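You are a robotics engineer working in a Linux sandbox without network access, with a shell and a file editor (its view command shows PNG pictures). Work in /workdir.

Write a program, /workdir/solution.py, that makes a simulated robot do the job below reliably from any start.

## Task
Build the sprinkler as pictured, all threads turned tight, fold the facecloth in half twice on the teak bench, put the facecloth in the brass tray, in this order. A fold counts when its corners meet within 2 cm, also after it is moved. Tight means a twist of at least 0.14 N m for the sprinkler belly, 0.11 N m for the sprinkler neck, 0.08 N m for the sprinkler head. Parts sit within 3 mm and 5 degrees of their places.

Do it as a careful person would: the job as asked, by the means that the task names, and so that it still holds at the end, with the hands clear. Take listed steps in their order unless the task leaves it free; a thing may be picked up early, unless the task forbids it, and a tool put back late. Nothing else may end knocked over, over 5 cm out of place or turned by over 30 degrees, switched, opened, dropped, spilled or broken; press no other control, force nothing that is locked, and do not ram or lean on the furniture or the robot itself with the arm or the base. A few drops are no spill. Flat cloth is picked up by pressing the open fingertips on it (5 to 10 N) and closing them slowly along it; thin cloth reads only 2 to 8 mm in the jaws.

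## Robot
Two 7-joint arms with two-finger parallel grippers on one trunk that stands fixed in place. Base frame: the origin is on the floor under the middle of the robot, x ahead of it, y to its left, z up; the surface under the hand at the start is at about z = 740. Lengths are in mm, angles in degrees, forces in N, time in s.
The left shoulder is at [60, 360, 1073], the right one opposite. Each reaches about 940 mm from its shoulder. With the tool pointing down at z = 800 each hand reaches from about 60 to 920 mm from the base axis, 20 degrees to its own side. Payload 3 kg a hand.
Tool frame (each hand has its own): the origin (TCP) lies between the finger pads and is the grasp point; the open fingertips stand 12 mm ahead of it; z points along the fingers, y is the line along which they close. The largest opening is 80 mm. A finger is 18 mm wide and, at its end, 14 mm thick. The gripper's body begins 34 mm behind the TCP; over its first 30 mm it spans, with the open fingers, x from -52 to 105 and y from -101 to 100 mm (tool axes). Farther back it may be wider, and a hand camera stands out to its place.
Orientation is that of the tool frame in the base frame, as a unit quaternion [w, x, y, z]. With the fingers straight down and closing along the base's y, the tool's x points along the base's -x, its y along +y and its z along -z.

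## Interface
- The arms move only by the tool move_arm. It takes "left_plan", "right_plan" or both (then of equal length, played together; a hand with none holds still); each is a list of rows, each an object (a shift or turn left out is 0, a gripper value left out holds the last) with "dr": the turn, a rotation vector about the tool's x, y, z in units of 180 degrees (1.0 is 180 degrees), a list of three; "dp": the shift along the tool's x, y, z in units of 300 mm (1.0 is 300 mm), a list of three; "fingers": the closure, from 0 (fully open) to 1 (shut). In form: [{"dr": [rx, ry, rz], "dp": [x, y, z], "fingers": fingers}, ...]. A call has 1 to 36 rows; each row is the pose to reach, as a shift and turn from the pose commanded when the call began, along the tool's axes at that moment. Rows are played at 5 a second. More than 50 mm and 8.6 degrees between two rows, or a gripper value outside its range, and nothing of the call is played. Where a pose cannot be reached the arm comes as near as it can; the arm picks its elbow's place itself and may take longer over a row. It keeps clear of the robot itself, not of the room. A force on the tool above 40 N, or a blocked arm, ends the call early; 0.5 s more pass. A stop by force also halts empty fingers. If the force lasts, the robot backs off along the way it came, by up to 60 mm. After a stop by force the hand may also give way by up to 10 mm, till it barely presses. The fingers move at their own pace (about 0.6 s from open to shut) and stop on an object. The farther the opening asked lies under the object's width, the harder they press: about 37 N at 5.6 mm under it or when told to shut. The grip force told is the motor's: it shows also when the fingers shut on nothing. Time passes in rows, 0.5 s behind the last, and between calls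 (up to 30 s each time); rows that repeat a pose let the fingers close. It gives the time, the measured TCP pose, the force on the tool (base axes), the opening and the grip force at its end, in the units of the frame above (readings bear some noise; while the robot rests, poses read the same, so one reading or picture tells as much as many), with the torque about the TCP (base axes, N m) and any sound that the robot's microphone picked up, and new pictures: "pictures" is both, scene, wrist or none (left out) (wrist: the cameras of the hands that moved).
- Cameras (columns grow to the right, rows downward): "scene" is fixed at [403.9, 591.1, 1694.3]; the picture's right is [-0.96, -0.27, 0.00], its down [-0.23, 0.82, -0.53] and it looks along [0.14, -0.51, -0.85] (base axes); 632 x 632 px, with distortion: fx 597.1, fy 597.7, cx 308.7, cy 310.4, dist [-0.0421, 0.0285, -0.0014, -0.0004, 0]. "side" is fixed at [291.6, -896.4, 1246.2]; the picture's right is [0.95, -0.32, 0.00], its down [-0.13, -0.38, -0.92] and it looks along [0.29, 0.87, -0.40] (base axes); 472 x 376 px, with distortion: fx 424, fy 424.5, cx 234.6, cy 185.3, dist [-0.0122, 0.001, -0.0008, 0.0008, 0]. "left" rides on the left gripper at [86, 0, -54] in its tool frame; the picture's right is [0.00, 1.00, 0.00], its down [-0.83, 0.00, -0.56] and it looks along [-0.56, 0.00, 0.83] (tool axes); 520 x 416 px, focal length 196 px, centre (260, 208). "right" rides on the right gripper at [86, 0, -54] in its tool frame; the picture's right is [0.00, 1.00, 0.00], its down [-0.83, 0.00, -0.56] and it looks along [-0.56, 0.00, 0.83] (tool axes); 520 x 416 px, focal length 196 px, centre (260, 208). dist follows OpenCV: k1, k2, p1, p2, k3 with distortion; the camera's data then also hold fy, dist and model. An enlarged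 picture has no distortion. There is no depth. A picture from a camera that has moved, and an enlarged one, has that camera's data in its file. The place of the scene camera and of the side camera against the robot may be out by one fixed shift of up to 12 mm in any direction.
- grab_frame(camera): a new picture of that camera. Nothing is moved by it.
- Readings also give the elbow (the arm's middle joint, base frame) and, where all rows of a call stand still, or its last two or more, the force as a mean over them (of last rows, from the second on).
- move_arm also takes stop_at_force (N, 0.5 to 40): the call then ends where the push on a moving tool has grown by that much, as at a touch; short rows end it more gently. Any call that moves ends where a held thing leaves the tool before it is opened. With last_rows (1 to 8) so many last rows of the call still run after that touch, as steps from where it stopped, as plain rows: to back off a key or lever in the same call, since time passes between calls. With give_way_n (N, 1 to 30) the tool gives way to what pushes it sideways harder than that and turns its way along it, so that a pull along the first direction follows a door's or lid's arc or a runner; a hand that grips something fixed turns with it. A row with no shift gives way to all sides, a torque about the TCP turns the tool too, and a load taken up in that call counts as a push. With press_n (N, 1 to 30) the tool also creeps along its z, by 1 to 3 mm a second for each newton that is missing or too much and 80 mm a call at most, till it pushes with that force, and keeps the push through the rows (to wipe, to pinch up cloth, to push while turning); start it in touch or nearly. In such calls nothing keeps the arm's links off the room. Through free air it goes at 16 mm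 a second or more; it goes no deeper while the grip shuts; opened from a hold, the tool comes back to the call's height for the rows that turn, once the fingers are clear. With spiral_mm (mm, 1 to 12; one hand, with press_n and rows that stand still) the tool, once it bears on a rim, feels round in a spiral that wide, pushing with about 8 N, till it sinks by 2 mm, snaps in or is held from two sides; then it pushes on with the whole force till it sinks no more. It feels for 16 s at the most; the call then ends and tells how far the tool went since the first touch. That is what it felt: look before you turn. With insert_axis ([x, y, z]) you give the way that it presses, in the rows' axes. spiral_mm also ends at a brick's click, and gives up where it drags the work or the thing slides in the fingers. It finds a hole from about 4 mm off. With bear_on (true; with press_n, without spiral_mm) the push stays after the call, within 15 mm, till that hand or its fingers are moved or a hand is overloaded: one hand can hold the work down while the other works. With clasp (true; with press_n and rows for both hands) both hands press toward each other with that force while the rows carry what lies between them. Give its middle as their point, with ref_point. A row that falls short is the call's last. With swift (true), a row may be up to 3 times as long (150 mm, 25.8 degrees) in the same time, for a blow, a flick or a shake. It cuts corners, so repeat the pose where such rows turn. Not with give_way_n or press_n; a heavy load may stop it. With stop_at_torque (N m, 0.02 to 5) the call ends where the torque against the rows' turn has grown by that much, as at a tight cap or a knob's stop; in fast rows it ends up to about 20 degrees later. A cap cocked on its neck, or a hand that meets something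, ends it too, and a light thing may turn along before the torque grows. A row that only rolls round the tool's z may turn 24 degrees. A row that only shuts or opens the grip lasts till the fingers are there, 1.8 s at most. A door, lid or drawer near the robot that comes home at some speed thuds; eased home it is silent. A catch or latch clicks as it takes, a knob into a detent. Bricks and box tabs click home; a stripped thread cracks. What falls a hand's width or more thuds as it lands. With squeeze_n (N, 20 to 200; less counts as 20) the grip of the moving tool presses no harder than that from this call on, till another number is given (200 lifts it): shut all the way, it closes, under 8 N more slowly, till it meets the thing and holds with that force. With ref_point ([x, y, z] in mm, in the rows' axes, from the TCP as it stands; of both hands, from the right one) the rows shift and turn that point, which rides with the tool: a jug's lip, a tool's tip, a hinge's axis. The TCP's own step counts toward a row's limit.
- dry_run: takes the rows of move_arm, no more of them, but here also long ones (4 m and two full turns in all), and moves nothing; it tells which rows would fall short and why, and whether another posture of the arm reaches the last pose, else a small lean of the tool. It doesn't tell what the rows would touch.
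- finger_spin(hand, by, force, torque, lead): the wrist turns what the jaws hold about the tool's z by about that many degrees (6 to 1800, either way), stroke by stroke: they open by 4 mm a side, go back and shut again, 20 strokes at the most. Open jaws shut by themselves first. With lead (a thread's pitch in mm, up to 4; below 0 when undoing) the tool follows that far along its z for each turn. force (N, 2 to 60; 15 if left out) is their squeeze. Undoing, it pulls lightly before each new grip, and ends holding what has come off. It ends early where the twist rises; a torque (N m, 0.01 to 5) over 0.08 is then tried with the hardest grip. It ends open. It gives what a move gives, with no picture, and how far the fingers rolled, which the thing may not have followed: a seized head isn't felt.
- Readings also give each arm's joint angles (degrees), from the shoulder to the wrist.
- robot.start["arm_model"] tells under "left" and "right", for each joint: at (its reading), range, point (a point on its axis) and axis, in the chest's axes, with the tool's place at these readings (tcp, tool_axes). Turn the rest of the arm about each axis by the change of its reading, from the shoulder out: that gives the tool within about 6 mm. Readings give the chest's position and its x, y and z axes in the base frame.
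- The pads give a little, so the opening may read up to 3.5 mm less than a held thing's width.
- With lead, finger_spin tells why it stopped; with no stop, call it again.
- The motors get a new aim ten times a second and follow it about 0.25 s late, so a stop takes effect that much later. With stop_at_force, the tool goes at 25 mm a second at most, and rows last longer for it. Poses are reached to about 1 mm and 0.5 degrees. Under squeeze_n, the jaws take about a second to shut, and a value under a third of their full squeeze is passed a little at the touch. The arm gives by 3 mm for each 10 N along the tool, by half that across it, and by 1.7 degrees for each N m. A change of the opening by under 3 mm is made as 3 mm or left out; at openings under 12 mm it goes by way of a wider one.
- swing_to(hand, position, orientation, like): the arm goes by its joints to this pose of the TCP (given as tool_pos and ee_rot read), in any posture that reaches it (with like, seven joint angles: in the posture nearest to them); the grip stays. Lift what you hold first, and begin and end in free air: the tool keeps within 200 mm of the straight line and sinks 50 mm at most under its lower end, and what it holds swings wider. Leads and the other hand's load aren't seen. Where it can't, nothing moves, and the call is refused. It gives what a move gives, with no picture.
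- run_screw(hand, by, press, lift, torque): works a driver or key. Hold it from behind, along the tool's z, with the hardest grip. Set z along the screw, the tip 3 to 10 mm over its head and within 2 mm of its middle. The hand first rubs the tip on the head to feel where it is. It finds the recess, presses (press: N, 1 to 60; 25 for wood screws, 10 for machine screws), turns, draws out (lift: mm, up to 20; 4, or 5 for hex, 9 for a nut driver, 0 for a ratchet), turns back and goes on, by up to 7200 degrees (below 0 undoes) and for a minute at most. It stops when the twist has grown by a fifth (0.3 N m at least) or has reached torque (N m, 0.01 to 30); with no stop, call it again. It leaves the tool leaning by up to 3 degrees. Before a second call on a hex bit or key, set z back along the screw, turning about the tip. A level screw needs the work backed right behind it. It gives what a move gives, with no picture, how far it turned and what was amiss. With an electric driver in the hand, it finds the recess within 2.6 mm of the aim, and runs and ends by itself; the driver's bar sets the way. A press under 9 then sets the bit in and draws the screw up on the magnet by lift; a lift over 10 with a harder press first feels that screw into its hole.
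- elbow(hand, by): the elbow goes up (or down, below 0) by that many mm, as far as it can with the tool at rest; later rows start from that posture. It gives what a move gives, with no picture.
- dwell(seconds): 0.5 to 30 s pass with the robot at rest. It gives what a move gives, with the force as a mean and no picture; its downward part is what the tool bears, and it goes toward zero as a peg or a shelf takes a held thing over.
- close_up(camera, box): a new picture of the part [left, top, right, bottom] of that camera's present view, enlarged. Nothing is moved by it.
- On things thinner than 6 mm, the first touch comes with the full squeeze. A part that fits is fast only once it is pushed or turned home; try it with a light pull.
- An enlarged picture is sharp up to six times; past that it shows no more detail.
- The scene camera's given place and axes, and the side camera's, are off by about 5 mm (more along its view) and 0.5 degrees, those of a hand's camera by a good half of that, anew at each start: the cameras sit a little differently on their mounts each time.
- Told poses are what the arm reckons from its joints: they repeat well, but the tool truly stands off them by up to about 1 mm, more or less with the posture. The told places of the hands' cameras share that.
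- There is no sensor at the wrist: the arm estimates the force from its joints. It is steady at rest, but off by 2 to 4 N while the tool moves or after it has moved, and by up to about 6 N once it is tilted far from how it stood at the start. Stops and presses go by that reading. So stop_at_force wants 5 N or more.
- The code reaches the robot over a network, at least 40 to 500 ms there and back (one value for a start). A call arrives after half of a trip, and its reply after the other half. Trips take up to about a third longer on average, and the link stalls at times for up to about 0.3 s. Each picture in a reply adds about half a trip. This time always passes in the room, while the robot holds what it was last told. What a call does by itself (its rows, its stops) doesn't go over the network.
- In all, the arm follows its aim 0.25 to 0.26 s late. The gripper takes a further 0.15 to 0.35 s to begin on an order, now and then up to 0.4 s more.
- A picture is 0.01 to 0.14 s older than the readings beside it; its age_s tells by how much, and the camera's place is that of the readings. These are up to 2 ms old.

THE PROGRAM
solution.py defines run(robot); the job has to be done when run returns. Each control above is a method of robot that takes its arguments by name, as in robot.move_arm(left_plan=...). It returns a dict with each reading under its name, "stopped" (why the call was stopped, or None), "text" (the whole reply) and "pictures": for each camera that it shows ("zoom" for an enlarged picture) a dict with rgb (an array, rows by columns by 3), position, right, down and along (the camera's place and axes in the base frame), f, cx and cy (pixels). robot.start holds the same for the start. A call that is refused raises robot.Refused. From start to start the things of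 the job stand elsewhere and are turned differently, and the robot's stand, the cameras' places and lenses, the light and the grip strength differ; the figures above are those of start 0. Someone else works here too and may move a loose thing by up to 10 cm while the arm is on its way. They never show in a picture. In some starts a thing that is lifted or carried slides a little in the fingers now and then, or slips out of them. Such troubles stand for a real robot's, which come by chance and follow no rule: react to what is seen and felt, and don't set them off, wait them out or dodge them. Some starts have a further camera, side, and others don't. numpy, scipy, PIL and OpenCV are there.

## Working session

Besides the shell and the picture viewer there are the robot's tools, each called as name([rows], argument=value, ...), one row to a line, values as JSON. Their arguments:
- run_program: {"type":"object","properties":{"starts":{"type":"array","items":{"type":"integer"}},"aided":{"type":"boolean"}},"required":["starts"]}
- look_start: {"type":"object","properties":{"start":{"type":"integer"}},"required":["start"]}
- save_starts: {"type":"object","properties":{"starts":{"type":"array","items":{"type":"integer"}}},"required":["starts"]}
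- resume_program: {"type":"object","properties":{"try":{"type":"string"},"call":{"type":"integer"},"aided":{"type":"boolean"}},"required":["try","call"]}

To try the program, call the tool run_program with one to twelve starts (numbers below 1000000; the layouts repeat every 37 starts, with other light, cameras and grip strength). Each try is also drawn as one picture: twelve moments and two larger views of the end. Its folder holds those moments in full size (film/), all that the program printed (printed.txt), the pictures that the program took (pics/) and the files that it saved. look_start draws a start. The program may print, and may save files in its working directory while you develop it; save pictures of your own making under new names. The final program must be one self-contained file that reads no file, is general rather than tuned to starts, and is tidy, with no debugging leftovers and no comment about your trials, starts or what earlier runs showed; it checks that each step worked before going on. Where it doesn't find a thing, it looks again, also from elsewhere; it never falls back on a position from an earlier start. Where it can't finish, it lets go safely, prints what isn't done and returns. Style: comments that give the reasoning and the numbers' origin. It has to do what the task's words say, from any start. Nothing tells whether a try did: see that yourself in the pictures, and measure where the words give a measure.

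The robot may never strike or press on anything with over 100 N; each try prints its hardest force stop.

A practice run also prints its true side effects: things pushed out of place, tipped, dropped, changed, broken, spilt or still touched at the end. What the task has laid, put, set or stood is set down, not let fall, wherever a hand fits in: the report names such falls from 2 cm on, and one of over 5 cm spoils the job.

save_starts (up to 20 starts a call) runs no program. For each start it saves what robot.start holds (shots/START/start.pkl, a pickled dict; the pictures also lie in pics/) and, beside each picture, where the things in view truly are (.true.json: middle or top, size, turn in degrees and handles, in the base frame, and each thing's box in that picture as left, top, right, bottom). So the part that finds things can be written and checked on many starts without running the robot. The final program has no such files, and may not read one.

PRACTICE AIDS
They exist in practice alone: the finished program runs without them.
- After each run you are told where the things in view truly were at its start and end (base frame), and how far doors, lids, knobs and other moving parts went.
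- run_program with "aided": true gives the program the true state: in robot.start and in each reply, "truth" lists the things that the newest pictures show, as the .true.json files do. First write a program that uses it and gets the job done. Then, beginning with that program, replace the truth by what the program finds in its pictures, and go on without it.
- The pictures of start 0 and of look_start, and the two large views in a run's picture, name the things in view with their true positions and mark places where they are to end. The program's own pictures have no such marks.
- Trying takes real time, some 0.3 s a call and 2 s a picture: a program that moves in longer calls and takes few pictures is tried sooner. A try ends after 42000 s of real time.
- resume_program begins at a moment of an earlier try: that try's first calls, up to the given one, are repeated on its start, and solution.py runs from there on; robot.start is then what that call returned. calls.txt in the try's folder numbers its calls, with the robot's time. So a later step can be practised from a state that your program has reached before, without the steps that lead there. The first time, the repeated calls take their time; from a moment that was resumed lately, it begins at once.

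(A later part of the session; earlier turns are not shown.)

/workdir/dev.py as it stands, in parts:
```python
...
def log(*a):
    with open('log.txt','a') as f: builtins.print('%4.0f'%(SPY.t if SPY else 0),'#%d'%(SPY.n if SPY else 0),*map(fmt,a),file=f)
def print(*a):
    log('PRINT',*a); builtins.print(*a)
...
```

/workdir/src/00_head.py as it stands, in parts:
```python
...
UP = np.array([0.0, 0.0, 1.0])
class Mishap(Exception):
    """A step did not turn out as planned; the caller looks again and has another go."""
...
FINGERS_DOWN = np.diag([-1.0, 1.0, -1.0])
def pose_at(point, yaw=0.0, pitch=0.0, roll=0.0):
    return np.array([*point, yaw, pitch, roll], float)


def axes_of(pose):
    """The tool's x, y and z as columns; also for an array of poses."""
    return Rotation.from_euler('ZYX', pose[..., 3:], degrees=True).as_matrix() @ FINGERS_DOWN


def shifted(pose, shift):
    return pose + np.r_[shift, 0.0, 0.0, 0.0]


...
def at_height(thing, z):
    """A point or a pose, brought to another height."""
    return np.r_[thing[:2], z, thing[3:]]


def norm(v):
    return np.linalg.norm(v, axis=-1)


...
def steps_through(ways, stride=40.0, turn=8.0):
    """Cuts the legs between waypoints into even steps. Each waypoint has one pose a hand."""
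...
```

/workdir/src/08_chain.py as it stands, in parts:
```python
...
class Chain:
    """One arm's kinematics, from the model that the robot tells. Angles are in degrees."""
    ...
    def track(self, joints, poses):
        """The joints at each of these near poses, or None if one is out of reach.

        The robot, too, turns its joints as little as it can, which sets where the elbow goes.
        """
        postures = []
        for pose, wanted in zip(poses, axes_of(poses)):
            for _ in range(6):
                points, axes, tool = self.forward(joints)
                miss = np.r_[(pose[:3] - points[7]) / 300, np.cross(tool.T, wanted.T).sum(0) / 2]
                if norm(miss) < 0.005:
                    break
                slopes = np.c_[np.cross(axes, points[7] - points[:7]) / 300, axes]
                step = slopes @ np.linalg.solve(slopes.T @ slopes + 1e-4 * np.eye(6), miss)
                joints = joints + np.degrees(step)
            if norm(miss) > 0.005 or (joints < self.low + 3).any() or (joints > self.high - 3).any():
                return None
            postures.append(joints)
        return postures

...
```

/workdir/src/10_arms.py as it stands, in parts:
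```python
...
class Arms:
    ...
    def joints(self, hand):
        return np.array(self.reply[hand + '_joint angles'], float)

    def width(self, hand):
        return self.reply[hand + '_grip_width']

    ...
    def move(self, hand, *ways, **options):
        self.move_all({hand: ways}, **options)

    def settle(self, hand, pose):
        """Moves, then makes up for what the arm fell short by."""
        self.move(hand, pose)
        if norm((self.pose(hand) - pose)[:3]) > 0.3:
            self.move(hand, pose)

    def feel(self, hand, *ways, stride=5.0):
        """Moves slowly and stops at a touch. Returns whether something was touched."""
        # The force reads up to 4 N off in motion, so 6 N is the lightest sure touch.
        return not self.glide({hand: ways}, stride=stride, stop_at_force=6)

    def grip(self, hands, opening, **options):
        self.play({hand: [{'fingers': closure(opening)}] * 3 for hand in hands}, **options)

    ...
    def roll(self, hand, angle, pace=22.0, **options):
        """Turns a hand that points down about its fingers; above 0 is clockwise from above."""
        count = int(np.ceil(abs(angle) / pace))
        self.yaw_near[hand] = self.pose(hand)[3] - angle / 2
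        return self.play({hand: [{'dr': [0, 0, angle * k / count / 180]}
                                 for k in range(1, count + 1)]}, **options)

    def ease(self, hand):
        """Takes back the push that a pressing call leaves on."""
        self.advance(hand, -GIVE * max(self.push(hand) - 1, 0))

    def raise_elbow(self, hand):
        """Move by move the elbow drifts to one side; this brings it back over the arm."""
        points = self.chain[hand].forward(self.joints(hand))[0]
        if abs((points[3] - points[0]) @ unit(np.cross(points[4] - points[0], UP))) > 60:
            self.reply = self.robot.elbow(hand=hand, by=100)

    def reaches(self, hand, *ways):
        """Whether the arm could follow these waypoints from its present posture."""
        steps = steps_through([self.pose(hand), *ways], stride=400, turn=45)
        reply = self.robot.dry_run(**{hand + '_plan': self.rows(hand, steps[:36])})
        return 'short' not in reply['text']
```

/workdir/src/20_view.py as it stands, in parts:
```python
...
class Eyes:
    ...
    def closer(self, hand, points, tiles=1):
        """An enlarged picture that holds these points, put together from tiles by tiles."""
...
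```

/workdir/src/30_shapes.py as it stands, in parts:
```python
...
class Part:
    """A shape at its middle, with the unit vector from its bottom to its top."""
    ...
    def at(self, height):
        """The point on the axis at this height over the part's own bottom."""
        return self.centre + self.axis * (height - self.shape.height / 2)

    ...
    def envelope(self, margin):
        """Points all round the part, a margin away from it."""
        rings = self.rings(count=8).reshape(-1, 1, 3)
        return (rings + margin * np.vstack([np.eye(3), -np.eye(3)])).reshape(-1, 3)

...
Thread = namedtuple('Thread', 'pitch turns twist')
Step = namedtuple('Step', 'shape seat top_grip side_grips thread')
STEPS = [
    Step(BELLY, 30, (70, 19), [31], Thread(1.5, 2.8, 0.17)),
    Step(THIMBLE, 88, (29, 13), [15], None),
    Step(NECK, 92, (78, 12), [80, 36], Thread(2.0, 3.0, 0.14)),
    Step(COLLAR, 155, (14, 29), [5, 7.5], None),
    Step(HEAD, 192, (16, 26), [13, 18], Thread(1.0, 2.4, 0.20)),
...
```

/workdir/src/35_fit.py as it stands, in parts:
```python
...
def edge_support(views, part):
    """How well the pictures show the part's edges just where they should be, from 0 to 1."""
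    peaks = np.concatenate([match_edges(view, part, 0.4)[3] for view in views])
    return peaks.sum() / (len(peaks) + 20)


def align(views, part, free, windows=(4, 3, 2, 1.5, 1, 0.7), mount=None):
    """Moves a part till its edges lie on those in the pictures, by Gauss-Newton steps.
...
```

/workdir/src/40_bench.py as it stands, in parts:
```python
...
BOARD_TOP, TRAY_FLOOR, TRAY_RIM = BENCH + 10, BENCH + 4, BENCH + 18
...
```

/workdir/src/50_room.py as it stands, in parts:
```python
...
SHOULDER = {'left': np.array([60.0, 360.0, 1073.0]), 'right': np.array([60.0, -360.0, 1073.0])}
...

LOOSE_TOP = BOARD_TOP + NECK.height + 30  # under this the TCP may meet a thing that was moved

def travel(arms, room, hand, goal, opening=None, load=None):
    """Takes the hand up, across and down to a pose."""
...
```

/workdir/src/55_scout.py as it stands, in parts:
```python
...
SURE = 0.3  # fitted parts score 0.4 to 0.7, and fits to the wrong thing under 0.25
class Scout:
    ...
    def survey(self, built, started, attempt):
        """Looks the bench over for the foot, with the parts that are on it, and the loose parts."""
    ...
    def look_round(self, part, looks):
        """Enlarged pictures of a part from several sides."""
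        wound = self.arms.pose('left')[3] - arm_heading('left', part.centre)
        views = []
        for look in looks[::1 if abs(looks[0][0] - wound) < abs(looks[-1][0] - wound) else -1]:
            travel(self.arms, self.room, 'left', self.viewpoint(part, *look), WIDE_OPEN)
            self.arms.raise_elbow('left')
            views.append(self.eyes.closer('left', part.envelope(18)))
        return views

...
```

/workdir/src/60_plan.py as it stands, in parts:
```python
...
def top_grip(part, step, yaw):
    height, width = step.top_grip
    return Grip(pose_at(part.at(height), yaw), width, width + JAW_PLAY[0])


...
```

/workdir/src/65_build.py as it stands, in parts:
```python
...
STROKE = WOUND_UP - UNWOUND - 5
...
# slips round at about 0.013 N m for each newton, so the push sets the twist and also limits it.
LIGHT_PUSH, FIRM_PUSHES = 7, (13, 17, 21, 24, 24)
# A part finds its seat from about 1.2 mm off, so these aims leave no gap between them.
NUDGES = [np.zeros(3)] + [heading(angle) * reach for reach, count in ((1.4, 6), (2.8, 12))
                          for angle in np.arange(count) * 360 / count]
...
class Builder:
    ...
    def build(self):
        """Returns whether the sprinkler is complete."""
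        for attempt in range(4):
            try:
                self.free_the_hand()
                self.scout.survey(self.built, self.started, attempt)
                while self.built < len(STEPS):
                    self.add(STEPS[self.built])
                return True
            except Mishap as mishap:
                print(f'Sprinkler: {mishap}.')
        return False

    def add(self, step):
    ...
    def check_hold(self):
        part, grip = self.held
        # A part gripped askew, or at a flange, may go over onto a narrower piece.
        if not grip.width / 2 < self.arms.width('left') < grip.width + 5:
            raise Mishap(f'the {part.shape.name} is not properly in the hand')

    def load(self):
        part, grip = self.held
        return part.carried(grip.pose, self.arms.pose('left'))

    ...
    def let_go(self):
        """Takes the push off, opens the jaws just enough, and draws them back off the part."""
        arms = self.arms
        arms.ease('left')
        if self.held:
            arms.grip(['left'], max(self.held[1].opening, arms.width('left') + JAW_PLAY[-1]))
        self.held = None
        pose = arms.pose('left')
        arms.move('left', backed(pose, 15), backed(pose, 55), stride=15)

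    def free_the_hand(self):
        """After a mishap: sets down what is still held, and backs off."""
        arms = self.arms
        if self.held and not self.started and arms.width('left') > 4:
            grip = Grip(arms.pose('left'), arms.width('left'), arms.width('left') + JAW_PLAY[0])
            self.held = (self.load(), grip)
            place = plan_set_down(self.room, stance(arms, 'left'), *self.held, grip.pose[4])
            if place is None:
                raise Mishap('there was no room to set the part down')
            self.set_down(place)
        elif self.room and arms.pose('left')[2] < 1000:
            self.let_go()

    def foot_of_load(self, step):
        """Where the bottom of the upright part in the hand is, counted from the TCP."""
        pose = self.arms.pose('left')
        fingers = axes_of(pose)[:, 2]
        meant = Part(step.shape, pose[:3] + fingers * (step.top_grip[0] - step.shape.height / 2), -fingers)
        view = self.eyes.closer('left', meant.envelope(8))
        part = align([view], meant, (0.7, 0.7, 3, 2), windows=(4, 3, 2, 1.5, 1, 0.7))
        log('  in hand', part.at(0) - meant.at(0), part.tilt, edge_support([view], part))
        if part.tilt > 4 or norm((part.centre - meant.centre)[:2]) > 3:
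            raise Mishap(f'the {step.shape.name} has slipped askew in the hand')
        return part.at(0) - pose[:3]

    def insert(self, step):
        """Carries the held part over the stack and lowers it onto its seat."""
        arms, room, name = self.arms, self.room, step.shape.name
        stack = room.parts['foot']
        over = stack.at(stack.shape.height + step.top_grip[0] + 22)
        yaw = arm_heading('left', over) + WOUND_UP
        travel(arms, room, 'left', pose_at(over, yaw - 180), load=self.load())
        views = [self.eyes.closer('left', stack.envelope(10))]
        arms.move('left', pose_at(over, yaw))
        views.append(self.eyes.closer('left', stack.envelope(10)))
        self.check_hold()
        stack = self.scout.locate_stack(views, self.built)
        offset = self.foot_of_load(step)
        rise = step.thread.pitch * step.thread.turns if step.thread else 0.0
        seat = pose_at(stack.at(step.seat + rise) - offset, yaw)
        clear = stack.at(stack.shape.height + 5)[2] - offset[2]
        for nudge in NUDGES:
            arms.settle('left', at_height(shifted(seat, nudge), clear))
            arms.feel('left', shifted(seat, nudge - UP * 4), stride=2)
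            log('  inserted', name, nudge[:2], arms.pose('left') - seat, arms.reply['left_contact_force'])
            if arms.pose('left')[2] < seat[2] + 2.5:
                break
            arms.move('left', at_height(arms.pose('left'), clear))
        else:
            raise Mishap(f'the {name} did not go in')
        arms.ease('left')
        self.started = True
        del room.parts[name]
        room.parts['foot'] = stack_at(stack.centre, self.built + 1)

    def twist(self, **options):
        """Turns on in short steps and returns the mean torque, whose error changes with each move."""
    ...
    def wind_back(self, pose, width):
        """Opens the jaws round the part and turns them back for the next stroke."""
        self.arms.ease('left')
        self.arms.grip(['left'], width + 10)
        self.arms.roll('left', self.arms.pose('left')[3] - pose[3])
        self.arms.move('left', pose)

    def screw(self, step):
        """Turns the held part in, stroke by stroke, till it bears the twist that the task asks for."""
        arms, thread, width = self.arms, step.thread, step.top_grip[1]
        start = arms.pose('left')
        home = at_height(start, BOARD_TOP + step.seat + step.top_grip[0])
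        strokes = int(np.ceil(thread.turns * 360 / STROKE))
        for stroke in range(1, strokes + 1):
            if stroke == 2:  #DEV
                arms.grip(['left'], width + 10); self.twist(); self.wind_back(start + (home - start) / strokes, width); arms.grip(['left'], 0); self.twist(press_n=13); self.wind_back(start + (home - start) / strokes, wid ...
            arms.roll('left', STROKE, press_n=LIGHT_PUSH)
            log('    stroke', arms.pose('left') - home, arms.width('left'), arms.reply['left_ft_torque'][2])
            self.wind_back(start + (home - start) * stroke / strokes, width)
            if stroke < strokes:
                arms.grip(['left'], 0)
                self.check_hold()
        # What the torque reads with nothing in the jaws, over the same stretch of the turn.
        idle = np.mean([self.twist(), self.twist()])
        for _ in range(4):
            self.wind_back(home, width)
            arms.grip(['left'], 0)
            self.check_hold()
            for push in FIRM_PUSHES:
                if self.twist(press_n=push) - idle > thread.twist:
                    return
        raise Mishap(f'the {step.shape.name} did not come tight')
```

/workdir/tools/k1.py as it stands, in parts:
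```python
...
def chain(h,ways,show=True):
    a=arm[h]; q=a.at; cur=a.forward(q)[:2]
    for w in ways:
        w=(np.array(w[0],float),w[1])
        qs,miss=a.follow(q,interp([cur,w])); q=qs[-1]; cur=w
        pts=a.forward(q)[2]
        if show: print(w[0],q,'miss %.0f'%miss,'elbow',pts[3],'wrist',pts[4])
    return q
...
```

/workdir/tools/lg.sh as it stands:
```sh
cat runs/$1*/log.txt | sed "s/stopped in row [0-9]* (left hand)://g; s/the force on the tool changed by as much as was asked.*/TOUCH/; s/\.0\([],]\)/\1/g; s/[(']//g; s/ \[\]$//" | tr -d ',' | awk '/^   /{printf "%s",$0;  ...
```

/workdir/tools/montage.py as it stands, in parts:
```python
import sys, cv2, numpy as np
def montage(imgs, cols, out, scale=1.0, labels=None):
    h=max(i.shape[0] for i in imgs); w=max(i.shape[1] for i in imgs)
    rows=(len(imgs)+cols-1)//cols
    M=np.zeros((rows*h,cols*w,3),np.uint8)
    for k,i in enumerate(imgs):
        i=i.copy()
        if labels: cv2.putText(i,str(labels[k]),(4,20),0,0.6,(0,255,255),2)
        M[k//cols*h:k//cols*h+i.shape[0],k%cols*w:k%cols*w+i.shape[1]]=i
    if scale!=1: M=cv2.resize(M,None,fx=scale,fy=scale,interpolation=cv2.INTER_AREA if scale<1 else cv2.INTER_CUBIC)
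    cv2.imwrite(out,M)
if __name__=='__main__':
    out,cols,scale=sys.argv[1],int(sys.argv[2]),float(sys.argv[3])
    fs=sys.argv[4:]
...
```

```bash
cd /workdir && grep "inserted" runs/026_start11/log.txt | cut -c1-150 | head -20; echo; grep -h "in hand\|inserted" runs/026_start{4,9,35,23}/log.txt | cut -c1-130
```

```text
 402 #202   inserted belly [0 0] [0.24 0.36 9.3 0.23 0.09 0.07] [-1.2 0.9 0.9]
 406 #206   inserted belly [1.4 0] [1.5 -0.24 9.4 -0.34 -0.38 -0.45] [-0.6 -0.8 0.4]
 410 #210   inserted belly [0.7 1.2] [1 1.3 9.1 0.07 0.2 0.3] [-1.2 -2.5 2.5]
 414 #214   inserted belly [-0.7 1.2] [-1.3 1.2 8.7 0.07 0 0] [1.2 -2.3 -0.3]
 418 #218   inserted belly [-1.4 0] [0.04 0.56 9 -0.02 -0.02 -0.16] [-1.8 1.2 0.2]
 422 #222   inserted belly [-0.7 -1.2] [-0.66 -1.6 9.4 -0.5 -0.05 0.25] [-0.6 0.3 -2.5]
 426 #226   inserted belly [0.7 -1.2] [1.3 -1.2 9 0.07 0 0] [-1.8 1.5 1.8]
 430 #230   inserted belly [2.8 0] [2.8 -0.44 9 0.07 -0.05 -0.48] [-2.1 -0.5 0.5]
 434 #234   inserted belly [2.4 1.4] [1.7 1.2 8.4 -0.02 0.2 0.3] [-1.6 -1.3 1.6]
 438 #238   inserted belly [1.4 2.4] [1.8 2.3 8.4 -0.02 0.23 -0.11] [-0.8 -0.2 0.6]
 442 #242   inserted belly [0 2.8] [0.34 3.3 8.5 -0.02 0.27 0.22] [-0.2 0.4 1.3]
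 446 #246   inserted belly [-1.4 2.4] [-1.1 1.7 8.1 -0.02 0.25 0.05] [0.1 1.3 1]
 450 #250   inserted belly [-2.4 1.4] [-2.3 1.4 8.3 -0.02 -0.32 0.04] [-0.3 -0.8 0.4]
 454 #254   inserted belly [-2.8 0] [-2.4 0.06 8.4 0.23 -0.02 -0.16] [-0.4 1.1 0.9]
 458 #258   inserted belly [-2.4 -1.4] [-2.4 -1.7 8.9 0.23 -0.02 -0.16] [-1.5 1.9 1.2]
 462 #262   inserted belly [-1.4 -2.4] [-1.3 -2.8 9.3 -0.25 -0.09 -0.07] [-1.1 0.6 -0.7]
 466 #266   inserted belly [-0 -2.8] [0.44 -3.1 9.2 -0.09 -0.04 -0.32] [-2.2 0.1 2.5]
 469 #270   inserted belly [1.4 -2.4] [2.3 -2.1 9 -0.09 -0.18 -0.14] [-0.1 1.1 1.2]
 473 #273   inserted belly [2.4 -1.4] [2.4 -0.64 8.5 0.39 0.23 -0.11] [-2 1.4 1.7]

 131 #67   in hand [-0.06 0.21 0.51] 0.65 0.45
 136 #70   inserted belly [0 0] [0.11 0.39 -1.6 -0.32 0 0] [-0.4 1.9 -0.9]
 299 #182   in hand [-0.06 -0.49 -0.46] 0.38 0.49
 303 #185   inserted thimble [0 0] [0.15 0.06 12 -0.14 -0.03 -0.16] [-1.9 0 0.3]
 308 #189   inserted thimble [1.4 0] [2 -0.54 13 0.34 0.03 -0.25] [-1.9 0.4 0.4]
 313 #193   inserted thimble [0.7 1.2] [0.15 0.96 -0.94 0.27 0 0] [-1 0.6 0]
 452 #264   in hand [0.86 0.46 0.67] 0.8 0.49
 457 #267   inserted neck [0 0] [0.05 -0.14 0.83 -0.23 -0.03 0.25] [-2.2 0.5 -0.3]
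 614 #373   in hand [0.19 0.11 -0.33] 0.87 0.51
 623 #376   inserted collar [0 0] [0.2 -0.09 0.02 -0.06 -0.06 0.1] [1 0.1 0.1]
 765 #453   in hand [0.19 0.27 1.1] 0.35 0.45
 770 #456   inserted head [0 0] [0.19 0.09 1.5 -0.04 -0.19 -0.12] [-1.1 -0.4 0.9]
 166 #89   in hand [-0.28 0.58 -0.33] 0.1 0.48
 171 #92   inserted belly [0 0] [0.72 -0.23 -1.5 -0.15 -0.09 -0.07] [0.8 -0.6 -1.4]
 316 #196   in hand [-0.41 0.5 0.66] 1 0.5
 321 #199   inserted thimble [0 0] [0.41 0.2 0.12 0.01 -0.16 0.02] [-0.2 -0.3 -0.8]
 452 #271   in hand [-1.1 -0.34 -0.02] 0.97 0.47
 458 #274   inserted neck [0 0] [-0.18 0.56 0.4 -0.08 0.02 0.16] [-0.2 -0.3 -1]
 652 #401   in hand [-0.36 0.34 -1.7] 0.78 0.52
 660 #404   inserted collar [0 0] [0 0.05 -0.45 0.05 0.07 -0.09] [0.7 0.9 0.6]
 712 #436   in hand [-0.69 0.22 0.43] 0.29 0.48
 716 #439   inserted head [0 0] [0.2 0.2 1.4 0.13 -0.16 0.02] [-0.5 -1 -0.3]
 308 #152   in hand [-0.19 -0.36 -1.2] 0.23 0.47
 313 #155   inserted belly [0 0] [-0.1 -0.45 -1.7 0.48 -0.16 -0] [0.1 -0.3 -0.7]
 568 #302   in hand [-0.3 0.01 -0.31] 0.55 0.53
 573 #305   inserted thimble [0 0] [-0.27 0.18 -0.17 0.07 0 0] [-0.5 0.4 1.2]
 792 #420   in hand [-0.02 -0.78 -0.67] 0.67 0.44
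 798 #423   inserted neck [0 0] [-0.29 -0.18 -0.1 -0.08 -0.08 0.24] [1 -0.4 -0.9]
1024 #566   in hand [-0.33 0.44 0.44] 0.36 0.5
1032 #568   inserted collar [0 0] [0.27 0.52 0.46 -0.2 0.08 -0.08] [-0.1 0 -0.7]
1237 #675   in hand [-0.27 -0.53 -1.6] 0.46 0.45
1242 #678   inserted head [0 0] [0.3 0.01 1.6 0.07 -0 0.16] [-1.2 0 -1]
 244 #135   in hand [0.43 1 0.69] 1.6 0.44
 248 #138   inserted belly [0 0] [0.51 0.74 -1 0.01 -0.32 0.02] [-2.2 0.2 0.1]
 478 #288   in hand [0.05 0.19 -2.2] 0.46 0.51
 481 #291   inserted thimble [0 0] [0.58 -0.13 12.6 0.32 0.41 0.06] [0 0.4 2.8]
 485 #295   inserted thimble [1.4 0] [0.38 -0.03 11.9 -0.09 -0.15 0.17] [-3.2 1.1 1]
 490 #299   inserted thimble [0.7 1.2] [0.28 0.37 0.16 0.08 -0.23 0.26] [-2 -0.8 3.2]
 749 #458   in hand [-0.01 -0.01 0.66] 0.57 0.48
 754 #461   inserted neck [0 0] [-0.14 -0.42 0.9 0.27 0.09 0.08] [-1.4 0.6 2.2]
```

```bash
cd /workdir && for s in 4 8 9 12 13 15 21 35; do echo == $s; grep "twist" runs/026_start$s/log.txt | sed "s/{'press_n': //; s/{}/idle/; s/}//" | awk '{printf "%s:%s(%s) ", $4,$5,$(NF-1)} END{print ""}'; done
```

```text
== 4
idle:0(852.4) 13:0.07(851.2) idle:0.04(849.6) idle:0.06(850.1) 13:0.15(847.4) 17:0.28(846.3) idle:0.02(924.9) 13:0.05(924.5) idle:-0.04(920) idle:-0.03(919.6) 13:0.14(918.9) idle:-0.03(960.6) 13:-0.02(960.3) idle:0.03(958.4) idle:-0.04(958.4) 13:0.26(956.8) 
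== 8
idle:0.02(851.9) 13:0.11(852.6) idle:0.04(849.4) idle:0.05(849.3) 13:0.29(848.4) idle:0.14(924.6) 13:0.1(925.6) idle:0.12(920.4) idle:0.15(920.4) 13:0.33(919.7) idle:0.19(960.1) 13:0.21(961) idle:0.19(958.4) idle:0.19(958.3) 13:0.58(958.2) 
== 9
idle:-0.06(852) 13:-0.04(852.8) idle:-0.05(849.8) idle:-0.02(849.8) 13:0.23(846.8) idle:-0(924.9) 13:0.05(924.5) idle:0.04(920.1) idle:0.01(920.1) 13:0.26(918.7) idle:0.01(960.8) 13:0.02(960.3) idle:-0(957.3) idle:0.04(958.2) 13:0.34(958.3) 
== 12
idle:0.04(853) 13:0.04(851.6) idle:0.01(849.9) idle:0.06(850) 13:0.16(846.3) 17:0.21(846.4) idle:0.06(925.1) 13:0.01(924.7) idle:0.04(920.4) idle:0.01(920.4) 13:0.13(917.4) 17:0.21(917.5) idle:0.02(960.4) 13:0.04(960.2) idle:-0.01(958.1) idle:-0.02(958) 13:0.18(957.2) 17:0.21(952.2) 
== 13
idle:-0.29(853.3) 13:-0.23(853) idle:-0.11(849.2) idle:-0.2(849.2) 13:0.02(846) idle:-0.02(925.9) 13:-0.12(924.8) idle:-0.01(919.5) idle:-0.24(919.5) 13:0.11(918.9) idle:-0.22(960.8) 13:-0.03(960.2) idle:-0.1(958) idle:-0.21(958.7) 13:0.3(957.1) 
== 15
idle:0.09(852.7) 13:0.09(850.3) idle:0.07(849.4) idle:0.11(849.6) 13:0.3(846.5) idle:0.15(925.2) 13:0.13(924.8) idle:0.16(919.6) idle:0.12(919.6) 13:0.22(917.7) 17:0.26(917.5) 21:0.33(917.4) idle:0.05(961.4) 13:0.1(960.4) idle:0.08(958.9) idle:0.14(958.5) 13:0.25(953.6) 17:0.36(942.6) 
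== 21
idle:-0.07(852.8) 13:-0.03(852) idle:-0.07(848.9) idle:-0.05(848.6) 13:0.05(846.7) 17:0.3(846) idle:-0.05(925.4) 13:-0.07(923.9) idle:-0.11(920) idle:-0.04(920) 13:0.04(919.5) 17:0.09(918.9) idle:-0.05(960.6) 13:-0.02(959) idle:-0.07(958) idle:-0.02(957.8) 13:0.33(957.7) 
== 35
idle:0.06(852.6) 13:0.15(853.1) idle:0.05(849.4) idle:0.05(849.4) 13:0.34(847) idle:0.2(926.2) 13:0.14(925.6) idle:0.19(920.5) idle:0.22(920.7) 13:0.28(919.1) 17:0.33(917.5) 21:0.4(917.1) idle:0.24(962.2) 13:0.12(962.2) idle:0.26(958.8) idle:0.23(958.5) 13:0.43(958.1) 17:0.6(957.8) 
```

```bash
cd /workdir && cat > tools/t4.py <<'E'
exec(open('/workdir/tools/env.py').read())
np.set_printoptions(precision=0,suppress=True,linewidth=200)
d=sys.argv[1]; a,b=int(sys.argv[2]),int(sys.argv[3])
S,M=pickle.load(open(f'runs/{d}/moves.pkl','rb')); h=sys.argv[4] if len(sys.argv)>4 else 'left'
for n,name,kw,r in M:
    if a<=n<=b:
        w,x,y,z=r[h+'_ee_rot']; e=(Rotation.from_quat([x,y,z,w])*Rotation.from_matrix(FINGERS_DOWN)).as_euler('ZYX',degrees=True)
        print(n,name,{k:(len(v) if isinstance(v,list) else v) for k,v in kw.items()},np.array(r[h+'_tool_pos']),e,np.array(r[h+'_joint angles']),r[h+'_grip_width'],np.array(r[h+'_contact_force']),(r['stopped'] or '')[:40])
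E
python3 tools/t4.py 026_start23 543 556; grep -c "out of reach" runs/026*/log.txt; grep -h "   !" runs/026*/log.txt | cut -d'!' -f2 | sed 's/[0-9]\+/N/g' | sort | uniq -c | sort -rn | cut -c1-200
```

```text
543 move_arm {'left_plan': 1, 'press_n': 17} [431. 277. 918.] [-1. -0. -0.] [ 120.   47. -102.  154.   59.   57.  -31.] 12.5 [-2. -1. 16.] 
544 move_arm {'left_plan': 1} [431. 278. 918.] [-2. -0. -0.] [ 120.   47. -102.  154.   59.   57.  -31.] 12.5 [-0. -1.  4.] 
545 move_arm {'left_plan': 3} [431. 278. 917.] [-2. -0. -0.] [ 120.   47. -101.  154.   60.   57.  -31.] 26.4 [0. 1. 2.] 
546 move_arm {'left_plan': 5} [430. 278. 972.] [-2. -0. -0.] [ 125.   51. -112.  152.   53.   65.  -29.] 26.4 [-1.  1.  0.] 
547 move_arm {'left_plan': 11} [423. 258. 978.] [ 72. -10.   0.] [ 125.   72. -107.  151.   59.   75.   46.] 80.0 [1. 2. 1.] 
548 elbow {'hand': 'left', 'by': 100} [424. 258. 978.] [ 72. -10.   0.] [ 132.   53. -111.  153.   46.   60.   56.] 80.0 [-1.  2.  1.] 
550 move_arm {'left_plan': 16} [414. 294. 978.] [-42. -10.   0.] [ 142.   42. -129.  162.   50.   51.  -69.] 80.0 [-1.  2.  0.] 
551 elbow {'hand': 'left', 'by': 100} [413. 294. 978.] [-42. -10.   0.] [ 163.   33. -150.  164.   32.   41.  -56.] 80.0 [-1.  2.  1.] 
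runs/026_start11/log.txt:4
runs/026_start12/log.txt:6
runs/026_start13/log.txt:7
runs/026_start15/log.txt:9
runs/026_start21/log.txt:8
runs/026_start23/log.txt:12
runs/026_start35/log.txt:16
runs/026_start4/log.txt:4
runs/026_start8/log.txt:11
runs/026_start9/log.txt:3
     80  [left hand out of reach, approached as far as the arm can: row N]
      8  [stopped in row N (left hand): the held thing left the tool; the commanded pose is now the measured one]
```

```bash
cd /workdir && cat > tools/t6.py <<'E'
exec(open('/workdir/tools/env.py').read())
for d in sorted(glob.glob('runs/026*')):
    S,M=pickle.load(open(f'{d}/moves.pkl','rb'))
    Q=np.array([r['left_joint angles'] for n,name,kw,r in M if name=='elbow'])
    A=np.array([r['left_joint angles'] for n,name,kw,r in M])
    print(d[-7:],'q1',A[:,0].min(),A[:,0].max(),'q3',A[:,2].min(),A[:,2].max(),'q5',A[:,4].min(),A[:,4].max(),'after elbow:',' '.join('%d/%d'%(q[0],q[1]) for q in Q[::2]))
c=Chain(S,'left')
for x in (530,560,590): print(c.track(c.told,steps_through([pose_at(S['left_tool_pos']),pose_at((x,300,1090))]))[-1].round())
E
python3 tools/t6.py
```

```text
start11 q1 -66.8 54.3 q3 -53.6 64.1 q5 -56.3 96.9 after elbow: 7/-39 -7/-12
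start12 q1 -58.8 72.8 q3 -77.3 76.2 q5 -68.9 56.9 after elbow: -1/-12 7/-31 14/18 16/19
start13 q1 -45.3 142.8 q3 -148.6 76.3 q5 -91.9 67.7 after elbow: -23/-12 114/-37 19/16 11/-42
start15 q1 -102.8 65.4 q3 -54.3 68.1 q5 -54.6 91.9 after elbow: 18/-21 -37/-15 25/-54 -9/-14 0/-14
start21 q1 -143.1 76.6 q3 -74.1 88.2 q5 -108.4 58.9 after elbow: -23/-17 -125/13 -73/-3 18/-19 -6/19
start23 q1 -80.0 163.0 q3 -150.2 37.5 q5 -105.4 97.7 after elbow: -10/-27 38/-14 -2/-16 15/-15 74/-12 71/13 163/32
start35 q1 -81.1 151.3 q3 -159.0 60.9 q5 -70.0 68.8 after elbow: 13/20 -6/18 82/-14 18/-17 -4/18 46/-17 118/-21 109/-8 115/-20 148/16
_start4 q1 -53.3 91.7 q3 -81.5 82.0 q5 -53.2 83.6 after elbow: -6/-13 2/-15 62/8
_start8 q1 -51.3 158.0 q3 -157.9 46.8 q5 -141.3 106.3 after elbow: 9/-37 19/16 33/13 28/-28 62/-12 124/42 152/15
_start9 q1 -64.7 55.9 q3 -48.8 63.7 q5 -128.6 54.0 after elbow: 39/31 -25/20
[ 10. -13.  -2. 131.  -1.  63.   8.]
[  9.  -8.  -2. 125.  -0.  63.   7.]
[  9.  -3.  -2. 120.  -0.  64.   7.]
```

```bash
cd /workdir && python3 - <<'E'
def sub(p,a,b):
    s=open(p).read(); assert s.count(a)==1,(p,a,s.count(a)); open(p,'w').write(s.replace(a,b))
sub('src/08_chain.py',"""        postures = []
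""","""        postures = []
        low, high = np.minimum(self.low + 3, joints - 1), np.maximum(self.high - 3, joints + 1)
""")
sub('src/08_chain.py',"(joints < self.low + 3).any() or (joints > self.high - 3).any()","(joints < low).any() or (joints > high).any()")
sub('src/10_arms.py',"""    def reaches(""","""    def unwind(self, hand):
        \"\"\"Takes the posture that the arm had at the start; the hand stays where it is.\"\"\"
        self.raise_elbow(hand)
        self.reply = self.robot.swing_to(
            hand=hand, position=self.reply[hand + '_tool_pos'],
            orientation=self.reply[hand + '_ee_rot'], like=self.chain[hand].told.tolist())

    def reaches(""")
sub('src/50_room.py',"""LOOSE_TOP =""","""def straighten(arms, room, hand):
    \"\"\"Move by move the shoulder's joints wind up against each other; this undoes it in time.\"\"\"
    if np.abs(arms.joints(hand)[[0, 2]]).max() > 50:
        # Here the upper arm stands upright, so those joints turn back without moving the hand.
        travel(arms, room, hand, pose_at(SHOULDER[hand] + [530, 0, 20]))
        arms.unwind(hand)
        log('  unwound', arms.joints(hand), arms.pose(hand))


LOOSE_TOP =""")
sub('src/55_scout.py',"""        wound = self.arms""","""        straighten(self.arms, self.room, 'left')
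        wound = self.arms""")
sub('src/65_build.py',"LIGHT_PUSH, FIRM_PUSHES = 7, (13, 17, 21, 24, 24)","LIGHT_PUSH, FIRM_PUSHES = 7, (15, 18, 21, 24)")
sub('src/65_build.py',"""        for attempt in range(4):
            try:
                self.free_the_hand()
                self.scout.survey(self.built, self.started, attempt)
                while self.built < len(STEPS):
                    self.add(STEPS[self.built])
                return True
            except Mishap as mishap:
                print(f'Sprinkler: {mishap}.')
        return False
""","""        mishaps = []  # how many steps were done at each
        while mishaps.count(self.built) < 8:
            try:
                self.free_the_hand()
                self.scout.survey(self.built, self.started, len(mishaps))
                while self.built < len(STEPS):
                    self.add(STEPS[self.built])
                return True
            except Mishap as mishap:
                print(f'Sprinkler: {mishap}.')
                mishaps.append(self.built)
        return False
""")
sub('src/65_build.py',"""        elif self.room and arms.pose('left')[2] < 1000:
            self.let_go()
""","""        elif self.held or arms.pose('left')[2] < 1000:
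            self.let_go()
""")
s=open('src/65_build.py').read()
a=s.index("    def foot_of_load"); b=s.index("    def insert(")
s=s[:a]+'''    def foot_of_load(self, step):
        """Where the bottom of the upright part in the hand is, counted from the TCP."""
        pose = self.arms.pose('left')
        fingers = axes_of(pose)[:, 2]
        meant = Part(step.shape, pose[:3] + fingers * (step.top_grip[0] - step.shape.height / 2), -fingers)
        views = [self.eyes.closer('left', meant.envelope(14))]
        # It may have slid toward the tips.
        fits = [align(views, Part(step.shape, meant.centre + fingers * slid, -fingers),
                      (0.7, 0.7, 3, 2), windows=(4, 3, 2, 1.5, 1, 0.7)) for slid in (0, 5, 10, 15)]
        part = max(fits, key=lambda fit: edge_support(views, fit))
        log('  in hand', part.at(0) - meant.at(0), part.tilt, edge_support(views, part))
        if (edge_support(views, part) < SURE or part.tilt > 4
                or norm((part.centre - meant.centre)[:2]) > 3):
            raise Mishap(f'the {step.shape.name} has slipped askew in the hand')
        return part.at(0) - pose[:3]

'''+s[b:]
a=s.index("        offset = self.foot_of_load(step)"); b=s.index("        arms.ease('left')\n        self.started = True")
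s=s[:a]+'''        offset = self.foot_of_load(step)
        seat = stack.at(step.seat + step.run)
        for nudge in NUDGES:
            aim = pose_at(seat + nudge - offset, yaw)
            clear = stack.at(stack.shape.height + 5)[2] - offset[2]
            arms.settle('left', at_height(aim, clear))
            arms.feel('left', shifted(aim, -UP * 4), stride=2)
            log('  inserted', name, nudge[:2], arms.pose('left') - aim, arms.reply['left_contact_force'])
            if arms.pose('left')[2] < aim[2] + 2.5:
                break
            arms.move('left', at_height(arms.pose('left'), clear + 10))
            self.check_hold()
            again = self.foot_of_load(step)
            if abs(again[2] - offset[2]) > 2.5:  # it has slid since
                offset = again
        else:
            raise Mishap(f'the {name} did not go in')
'''+s[b:]
a=s.index("        start = arms.pose('left')\n        home"); b=s.index("        # What the torque reads")
s=s[:a]+'''        home = at_height(arms.pose('left'), BOARD_TOP + step.seat + step.top_grip[0])
        strokes = int(np.ceil(thread.turns * 360 / STROKE))
        for left in range(strokes)[::-1]:
            arms.roll('left', STROKE, press_n=LIGHT_PUSH)
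            log('    stroke', arms.pose('left') - home, arms.width('left'), arms.reply['left_ft_torque'][2])
            self.wind_back(shifted(home, UP * step.run * left / strokes), width)
            if left:
                arms.grip(['left'], 0)
                self.check_hold()
'''+s[b:]
s=s.replace("""        for _ in range(4):
            self.wind_back(home, width)
            arms.grip(['left'], 0)
            self.check_hold()
            for push in FIRM_PUSHES:
                if self.twist(press_n=push) - idle > thread.twist:
                    return
""","""        for push in FIRM_PUSHES:
            self.wind_back(home, width)
            arms.grip(['left'], 0)
            self.check_hold()
            for _ in range(3):
                if self.twist(press_n=push) - idle > thread.twist:
                    return
                if arms.pose('left')[2] < home[2] - 5:  # the pads have slid down the part
                    break
""")
open('src/65_build.py','w').write(s)
sub('src/30_shapes.py',"""Step = namedtuple('Step', 'shape seat top_grip side_grips thread')
""","""

class Step(namedtuple('Step', 'shape seat top_grip side_grips thread')):
    @property
    def run(self):
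        \"\"\"How far over its seat the part stands before it is turned in.\"\"\"
        return self.thread.pitch * self.thread.turns if self.thread else 0.0


""")
E
sed -n '/def screw/,$p' src/65_build.py; cat old/e1.py; sed -n 1,200p old/base.py | head -110
```

```text
    def screw(self, step):
        """Turns the held part in, stroke by stroke, till it bears the twist that the task asks for."""
        arms, thread, width = self.arms, step.thread, step.top_grip[1]
        home = at_height(arms.pose('left'), BOARD_TOP + step.seat + step.top_grip[0])
        strokes = int(np.ceil(thread.turns * 360 / STROKE))
        for left in range(strokes)[::-1]:
            arms.roll('left', STROKE, press_n=LIGHT_PUSH)
            log('    stroke', arms.pose('left') - home, arms.width('left'), arms.reply['left_ft_torque'][2])
            self.wind_back(shifted(home, UP * step.run * left / strokes), width)
            if left:
                arms.grip(['left'], 0)
                self.check_hold()
        # What the torque reads with nothing in the jaws, over the same stretch of the turn.
        idle = np.mean([self.twist(), self.twist()])
        for push in FIRM_PUSHES:
            self.wind_back(home, width)
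            arms.grip(['left'], 0)
            self.check_hold()
            for _ in range(3):
                if self.twist(press_n=push) - idle > thread.twist:
                    return
                if arms.pose('left')[2] < home[2] - 5:  # the pads have slid down the part
                    break
        raise Mishap(f'the {step.shape.name} did not come tight')

def pinch2(b,T,opening=40,press=7):
    f0=1-opening/80
    go2(b,{h:[(np.array([p[0],p[1],800.]),R)] for h,(p,R) in T.items()},fingers=f0)
    go2(b,{h:[(np.array([p[0],p[1],766.]),R)] for h,(p,R) in T.items()},fingers=f0)
    r=b.last=b.r.move_arm(**{h+'_plan':[{'fingers':f0}]*6 for h in T},press_n=press); print(*[brief(r,h) for h in T],extra(r))
    r=b.last=b.r.move_arm(**{h+'_plan':[{'fingers':f} for f in np.linspace(f0,1,8).tolist()+[1,1,1,1]] for h in T},press_n=press); print(*[brief(r,h) for h in T],extra(r))

def run(robot):
    b=Bot(robot); h='right'
    T={t['name']:t for t in robot.start['truth']}
    C=np.array(T['facecloth']['own_corners'])
    tray=np.array(T['brass tray']['centre']); x0=T['teak bench']['top'][0]-390; yR=T['teak bench']['top'][1]-647
    ty=np.radians(T['brass tray']['yaw']+90); yL=tray[1]-105*np.cos(ty)-140*abs(np.sin(ty))
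    cen=np.array(T['facecloth']['centre'])
    d=C[1]-cen; a=np.degrees(np.arctan2(d[1],d[0]))-50   # hem direction
    Rz=rot([0,0,1],a)
    p=C[1]+Rz@np.array([-13,-12,0])
    R=down(a-45)
    b.go(h,[p[0],p[1],900],R,fingers=0.5)
    pinch2(b,{h:(p,R)})
    b.go(h,[cen[0],cen[1],1000],R,step=25)
    yc=(yL+yR)/2
    P=np.array([x0+220,yL-130,1290])
    az=-90; u=hdir(az); yaw=0
    b.go(h,P,down(yaw),step=25); 
    b.go('left',P-u*230-Z*190,down(-60))
    C=corners(b); print('rel',((C-P)@rot([0,0,1],yaw)).astype(int).tolist())
    yaw+=wrap(az+180-azim(C[2]-P))
    b.go(h,P,down(yaw),astep=5); print('yaw',yaw)
    Rl=frame(u,-np.cross(u,Z))
    b.go('left',P-u*260-Z*250,down(-60))
    b.go('left',P-u*230-Z*330,Rl); print(brief(b.last,'left'),extra(b.last),b.last['left_joint angles'])
    C=corners(b)
    g=C[2]+u*12+Z*12
    b.go('left',g-u*80,Rl); print(brief(b.last,'left'),extra(b.last))
    C=corners(b); g=C[2]+u*12+Z*12
    b.go('left',g,Rl,step=20); 
    grip(b,['left'],1,8); print(brief(b.last,'left'))
    # stretch
    e=hdir(-20); s=np.cross(e,Z)
    A=np.array([x0+90,yL-35,740]); B=A+e*350
    Rr=b.pose('right')[1]
    Rl2=down(-20); Rr2=down(160)
    H=1060
    go2(b,{'left':[(g+Z*100-u*100,frame(u-Z,-np.cross(u,Z))),(A+Z*(H-740),Rl2)],'right':[(P-Z*120+[60,0,0],down(yaw+80)),(B+Z*(H-740),Rr2)]},step=25,astep=6)
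    print(brief(b.last,'left'),brief(b.last,'right'),b.last['left_joint angles'],b.last['right_joint angles']); C=corners(b)
    robot.grab_frame(camera='side')
    def at(sv,hv,tilt=0): return {'left':(A+s*sv+Z*hv,rot(e,-tilt)@Rl2),'right':(B+s*sv+Z*hv,Rr2)}
    def path(pts,**kw):
        w=[at(*q) for q in pts]; return go2(b,{k:[x[k] for x in w] for k in('left','right')},**kw)
    path([(-40,280),(165,110,25)],step=15)
    print(brief(b.last,'left'),brief(b.last,'right')); C=corners(b)
    path([(110,40,15)],step=15)
    grip(b,['left','right'],0.4,5)
    path([(60,140)]); C=corners(b)
    def look(n,C):
        b.go('left',[400,150,1100],None)
        b.go('right',[x0+200,yc,1080],None); b.go('right',[x0+200,yc,1080],down(80)); b.go('right',[x0+200,yc,1080],down(0)); oshot(b,'right',n,x0,yc,C)
    look('o_1',C)
    e2=unit((C[0]-C[3])*[1,1,0]); s2=np.cross(e2,Z); R2=down(azim(e2))
    b.go('right',C[0]+Z*200,R2)
    b.go('left',C[3]+Z*200,R2)
    pinch2(b,{'left':(C[3]+e2*13+s2*10,R2),'right':(C[0]-e2*13+s2*10,R2)},opening=34)
    L=np.linalg.norm(C[0]-C[3])-26; print('L',L)
    B=A+e*(L-4); Rr2=Rl2
    path([(40,40),(80,200),(20,300),(-40,290)],step=20); C=corners(b); robot.grab_frame(camera='side')
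    path([(-30,255),(165,110,25)],step=15); C=corners(b)
    A=C[2]+e*13; B=C[1]-e*15; A[2]=B[2]=740
    path([(110,110,15),(40,55),(8,24)],step=15); C=corners(b)
    robot.grab_frame(camera='side')
    grip(b,['left','right'],0.5,5)
    path([(-10,100)]); C=corners(b)
    look('o_2',C)
    # second fold
    e2=unit((C[0]-C[3])*[1,1,0]); s2=np.cross(e2,Z); R2=down(azim(e2)+90)
    far=(C[0]+C[1])/2+s2*58; near=(C[2]+C[3])/2+s2*58; far[2]=near[2]=740
    b.go(h,far+Z*150,R2)
    pinch2(b,{h:(far-e2*12,R2)},opening=40)
    go2(b,{h:[(far-e2*40+Z*60,R2),((far+near)/2+Z*165,R2),(near+e2*50+Z*65,R2),(near+e2*8+Z*30,R2)]},step=15); C=corners(b)
    robot.grab_frame(camera='side')
    grip(b,[h],0.5,5); b.go(h,near-e2*10+Z*120); C=corners(b)
    look('o_3',C)
    near=C.mean(0)+s2*55; near[2]=740
    b.go(h,near+Z*150,R2)
    pinch2(b,{h:(near+e2*12,R2)},opening=50)
    go2(b,{h:[(near+e2*30+Z*60,R2),(near+e2*100+Z*260,R2)]},step=15); C=corners(b)
    robot.grab_frame(camera='side')
    ta=T['brass tray']['yaw']+90; t=hdir(ta); R3=down(ta+90); tc=np.array([tray[0],tray[1],744])
    go2(b,{h:[(tc+t*100+Z*250,R3),(tc+t*90+Z*205,R3),(tc-t*60+Z*60,R3),(tc-t*85+Z*30,R3)]},step=15); C=corners(b)
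    grip(b,[h],0.5,5); b.go(h,tc-t*95+Z*120); C=corners(b)
    b.go(h,tc-t*50+Z*280,down(0)); oshot(b,h,'o_4',x0,tray[1],C)
import numpy as np, cv2, pickle, json
from scipy.spatial.transform import Rotation as Rot

def unit(v):
    v=np.asarray(v,float); return v/np.linalg.norm(v)
def quat2R(q): return Rot.from_quat([q[1],q[2],q[3],q[0]]).as_matrix()
def R2quat(R):
    q=Rot.from_matrix(R).as_quat(); return [float(q[3]),float(q[0]),float(q[1]),float(q[2])]
def rot(axis,deg): return Rot.from_rotvec(unit(axis)*np.radians(deg)).as_matrix()
DOWN=np.array([[-1.,0,0],[0,1,0],[0,0,-1]])
def down(yaw=0): return rot([0,0,1],yaw)@DOWN
def frame(z,y):
    z=unit(z); y=np.asarray(y,float); y=unit(y-z*(y@z)); return np.column_stack([np.cross(y,z),y,z])

class Bot:
    def __init__(s,robot):
        s.r=robot; s.last=robot.start; s.n=0
        s.cmd={h:(np.array(s.last[h+'_tool_pos']),quat2R(s.last[h+'_ee_rot'])) for h in('left','right')}
    def pose(s,h): return np.array(s.last[h+'_tool_pos']),quat2R(s.last[h+'_ee_rot'])
    def rows(s,h,poses,fingers=None):
        p0,R0=s.pose(h); out=[]
        for p,R in poses:
            r={'dp':list(map(float,R0.T@(p-p0)/300)),'dr':list(map(float,Rot.from_matrix(R0.T@R).as_rotvec()/np.pi))}
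            if fingers is not None: r['fingers']=fingers
            out.append(r)
        return out
    def path(s,h,p,R=None,step=40,astep=8):
        p0,R0=s.pose(h); p=np.asarray(p,float)
        if R is None: R=R0
        rv=Rot.from_matrix(R0.T@R).as_rotvec()
        n=int(max(1,np.ceil(np.linalg.norm(p-p0)/step),np.ceil(np.degrees(np.linalg.norm(rv))/astep)))
        return [(p0+(p-p0)*k/n,R0@Rot.from_rotvec(rv*k/n).as_matrix()) for k in range(1,n+1)]
    def go(s,h,p,R=None,fingers=None,step=40,astep=8,**kw):
        P=s.path(h,p,R,step,astep)
        for i in range(0,len(P),36):
            s.last=s.r.move_arm(**{h+'_plan':s.rows(h,P[i:i+36],fingers)},**kw)
            if s.last['stopped']: print('stopped',s.last['stopped']); break
        return s.last
    def save(s,name,pic):
        cv2.imwrite(name+'.png',pic['rgb'][:,:,::-1])
        json.dump({k:(v.tolist() if hasattr(v,'tolist') else v) for k,v in pic.items() if k!='rgb'},open(name+'.json','w'))
    def truth(s,name):
        for t in s.last.get('truth') or s.r.start['truth']:
            if t['name']==name: return t

def project(pic,P):
    P=np.asarray(P,float)-pic['position']
    z=P@pic['along']; x=P@pic['right']/z; y=P@pic['down']/z
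    if 'dist' in pic:
        k1,k2,p1,p2,k3=pic['dist']; r2=x*x+y*y; g=1+k1*r2+k2*r2*r2+k3*r2**3
        x,y=x*g+2*p1*x*y+p2*(r2+2*x*x),y*g+p1*(r2+2*y*y)+2*p2*x*y
    return np.stack([pic['cx']+pic['f']*x,pic['cy']+pic.get('fy',pic['f'])*y],-1)
CAM_P=np.array([86,0,-54.]); CAM_A=unit([-0.5626,0,0.8267])
def campic(p,R):
    return dict(position=p+R@CAM_P,right=R@np.array([0,1,0.]),along=R@CAM_A,down=R@np.cross(CAM_A,[0,1,0]),f=195.8,cx=260.,cy=208.)
def zoom_at(b,h,P,mag):
    u,v=project(campic(*b.pose(h)),P); w,hh=260/mag,208/mag
    u=np.clip(u,w,520-w); v=np.clip(v,hh,416-hh)
    return b.r.close_up(camera=h,box=[float(u-w),float(v-hh),float(u+w),float(v+hh)])['pictures']['zoom']
def brief(r,h):
    return '%s t=%.1f pos=%s F=%s T=%s w=%.1f g=%.1f stop=%s'%(h,r['time_s'],r[h+'_tool_pos'],r[h+'_contact_force'],r[h+'_ft_torque'],r[h+'_grip_width'],r[h+'_finger_force'],r['stopped'])
def extra(r):
    std=('time_s','left_','right_','chest','left joints','right joints')
    return [l for l in r['text'].split('\n') if not l.startswith(std)]
def cloth(b):
    r=b.r.grab_frame(camera='scene')
    for t in r['truth']:
        if t['name']=='facecloth': return t
def go2(b,targets,fingers=None,step=40,astep=8,**kw):
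    """targets: {hand:[(p,R),...]} same number of waypoints"""
    cur={h:b.pose(h) for h in targets}; P={h:[] for h in targets}
    for k in range(len(next(iter(targets.values())))):
        n=1; seg={}
        for h in targets:
            p,R=targets[h][k]; p=np.asarray(p,float); p0,R0=cur[h]
            if R is None: R=R0
            rv=Rot.from_matrix(R0.T@R).as_rotvec(); seg[h]=(p0,R0,p,rv); cur[h]=(p,R)
            n=int(max(n,np.ceil(np.linalg.norm(p-p0)/step),np.ceil(np.degrees(np.linalg.norm(rv))/astep)))
        for h,(p0,R0,p,rv) in seg.items():
            P[h]+=[(p0+(p-p0)*i/n,R0@Rot.from_rotvec(rv*i/n).as_matrix()) for i in range(1,n+1)]
    N=len(P[h])
    for i in range(0,N,36):
        b.last=b.r.move_arm(**{h+'_plan':b.rows(h,P[h][i:i+36],fingers) for h in P},**kw)
        if b.last['stopped']: print('stopped',b.last['stopped']); break
    if extra(b.last): print(extra(b.last))
    return b.last
def pinch(b,h,p,R,opening=40,press=7,ztop=800):
    f0=1-opening/80
    z=R[:,2]; p=np.array([p[0],p[1],755.])
    b.go(h,p-z*(ztop-755)/-z[2],R,fingers=f0)
    b.go(h,p-z*15,R)
    r=b.go(h,p+z*12,R,stop_at_force=6)
    r=b.last=b.r.move_arm(**{h+'_plan':[{'fingers':f} for f in np.linspace(f0,1,8).tolist()+[1,1]]},press_n=press); print(brief(r,h),extra(r))
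def grip(b,hs,f,n=3):
    b.last=b.r.move_arm(**{h+'_plan':[{'fingers':f}]*n for h in hs})
def corners(b):
    c=cloth(b); C=np.array(c['own_corners']); print('corners',C.astype(int).tolist(),'open',c['lies_open'],'top',c['top_z']); return C
import builtins
def print(*a):
    with open('log.txt','a') as f: builtins.print(*a,file=f)
def oshot(b,h,name,x0,yc,C=None,res=1.0,z=745):
    pic=b.r.grab_frame(camera=h)['pictures'][h]
    xs=np.arange(x0+540,x0,-res); ys=np.arange(yc+200,yc-200,-res)
    X,Y=np.meshgrid(xs,ys,indexing='ij')
    uv=project(pic,np.stack([X,Y,np.full_like(X,z)],-1)).astype(np.float32)
    im=cv2.remap(pic['rgb'][:,:,::-1],uv[...,0]-0.5,uv[...,1]-0.5,cv2.INTER_CUBIC)
    for j,q in enumerate(C if C is not None else []):
        u=(int((yc+200-q[1])/res),int((x0+540-q[0])/res)); cv2.circle(im,u,2,(255,0,0),-1); cv2.putText(im,str(j),u,0,0.5,(255,255,0),1)
    cv2.imwrite(name+'.png',im)
def hdir(az): return np.array([np.cos(np.radians(az)),np.sin(np.radians(az)),0])
```

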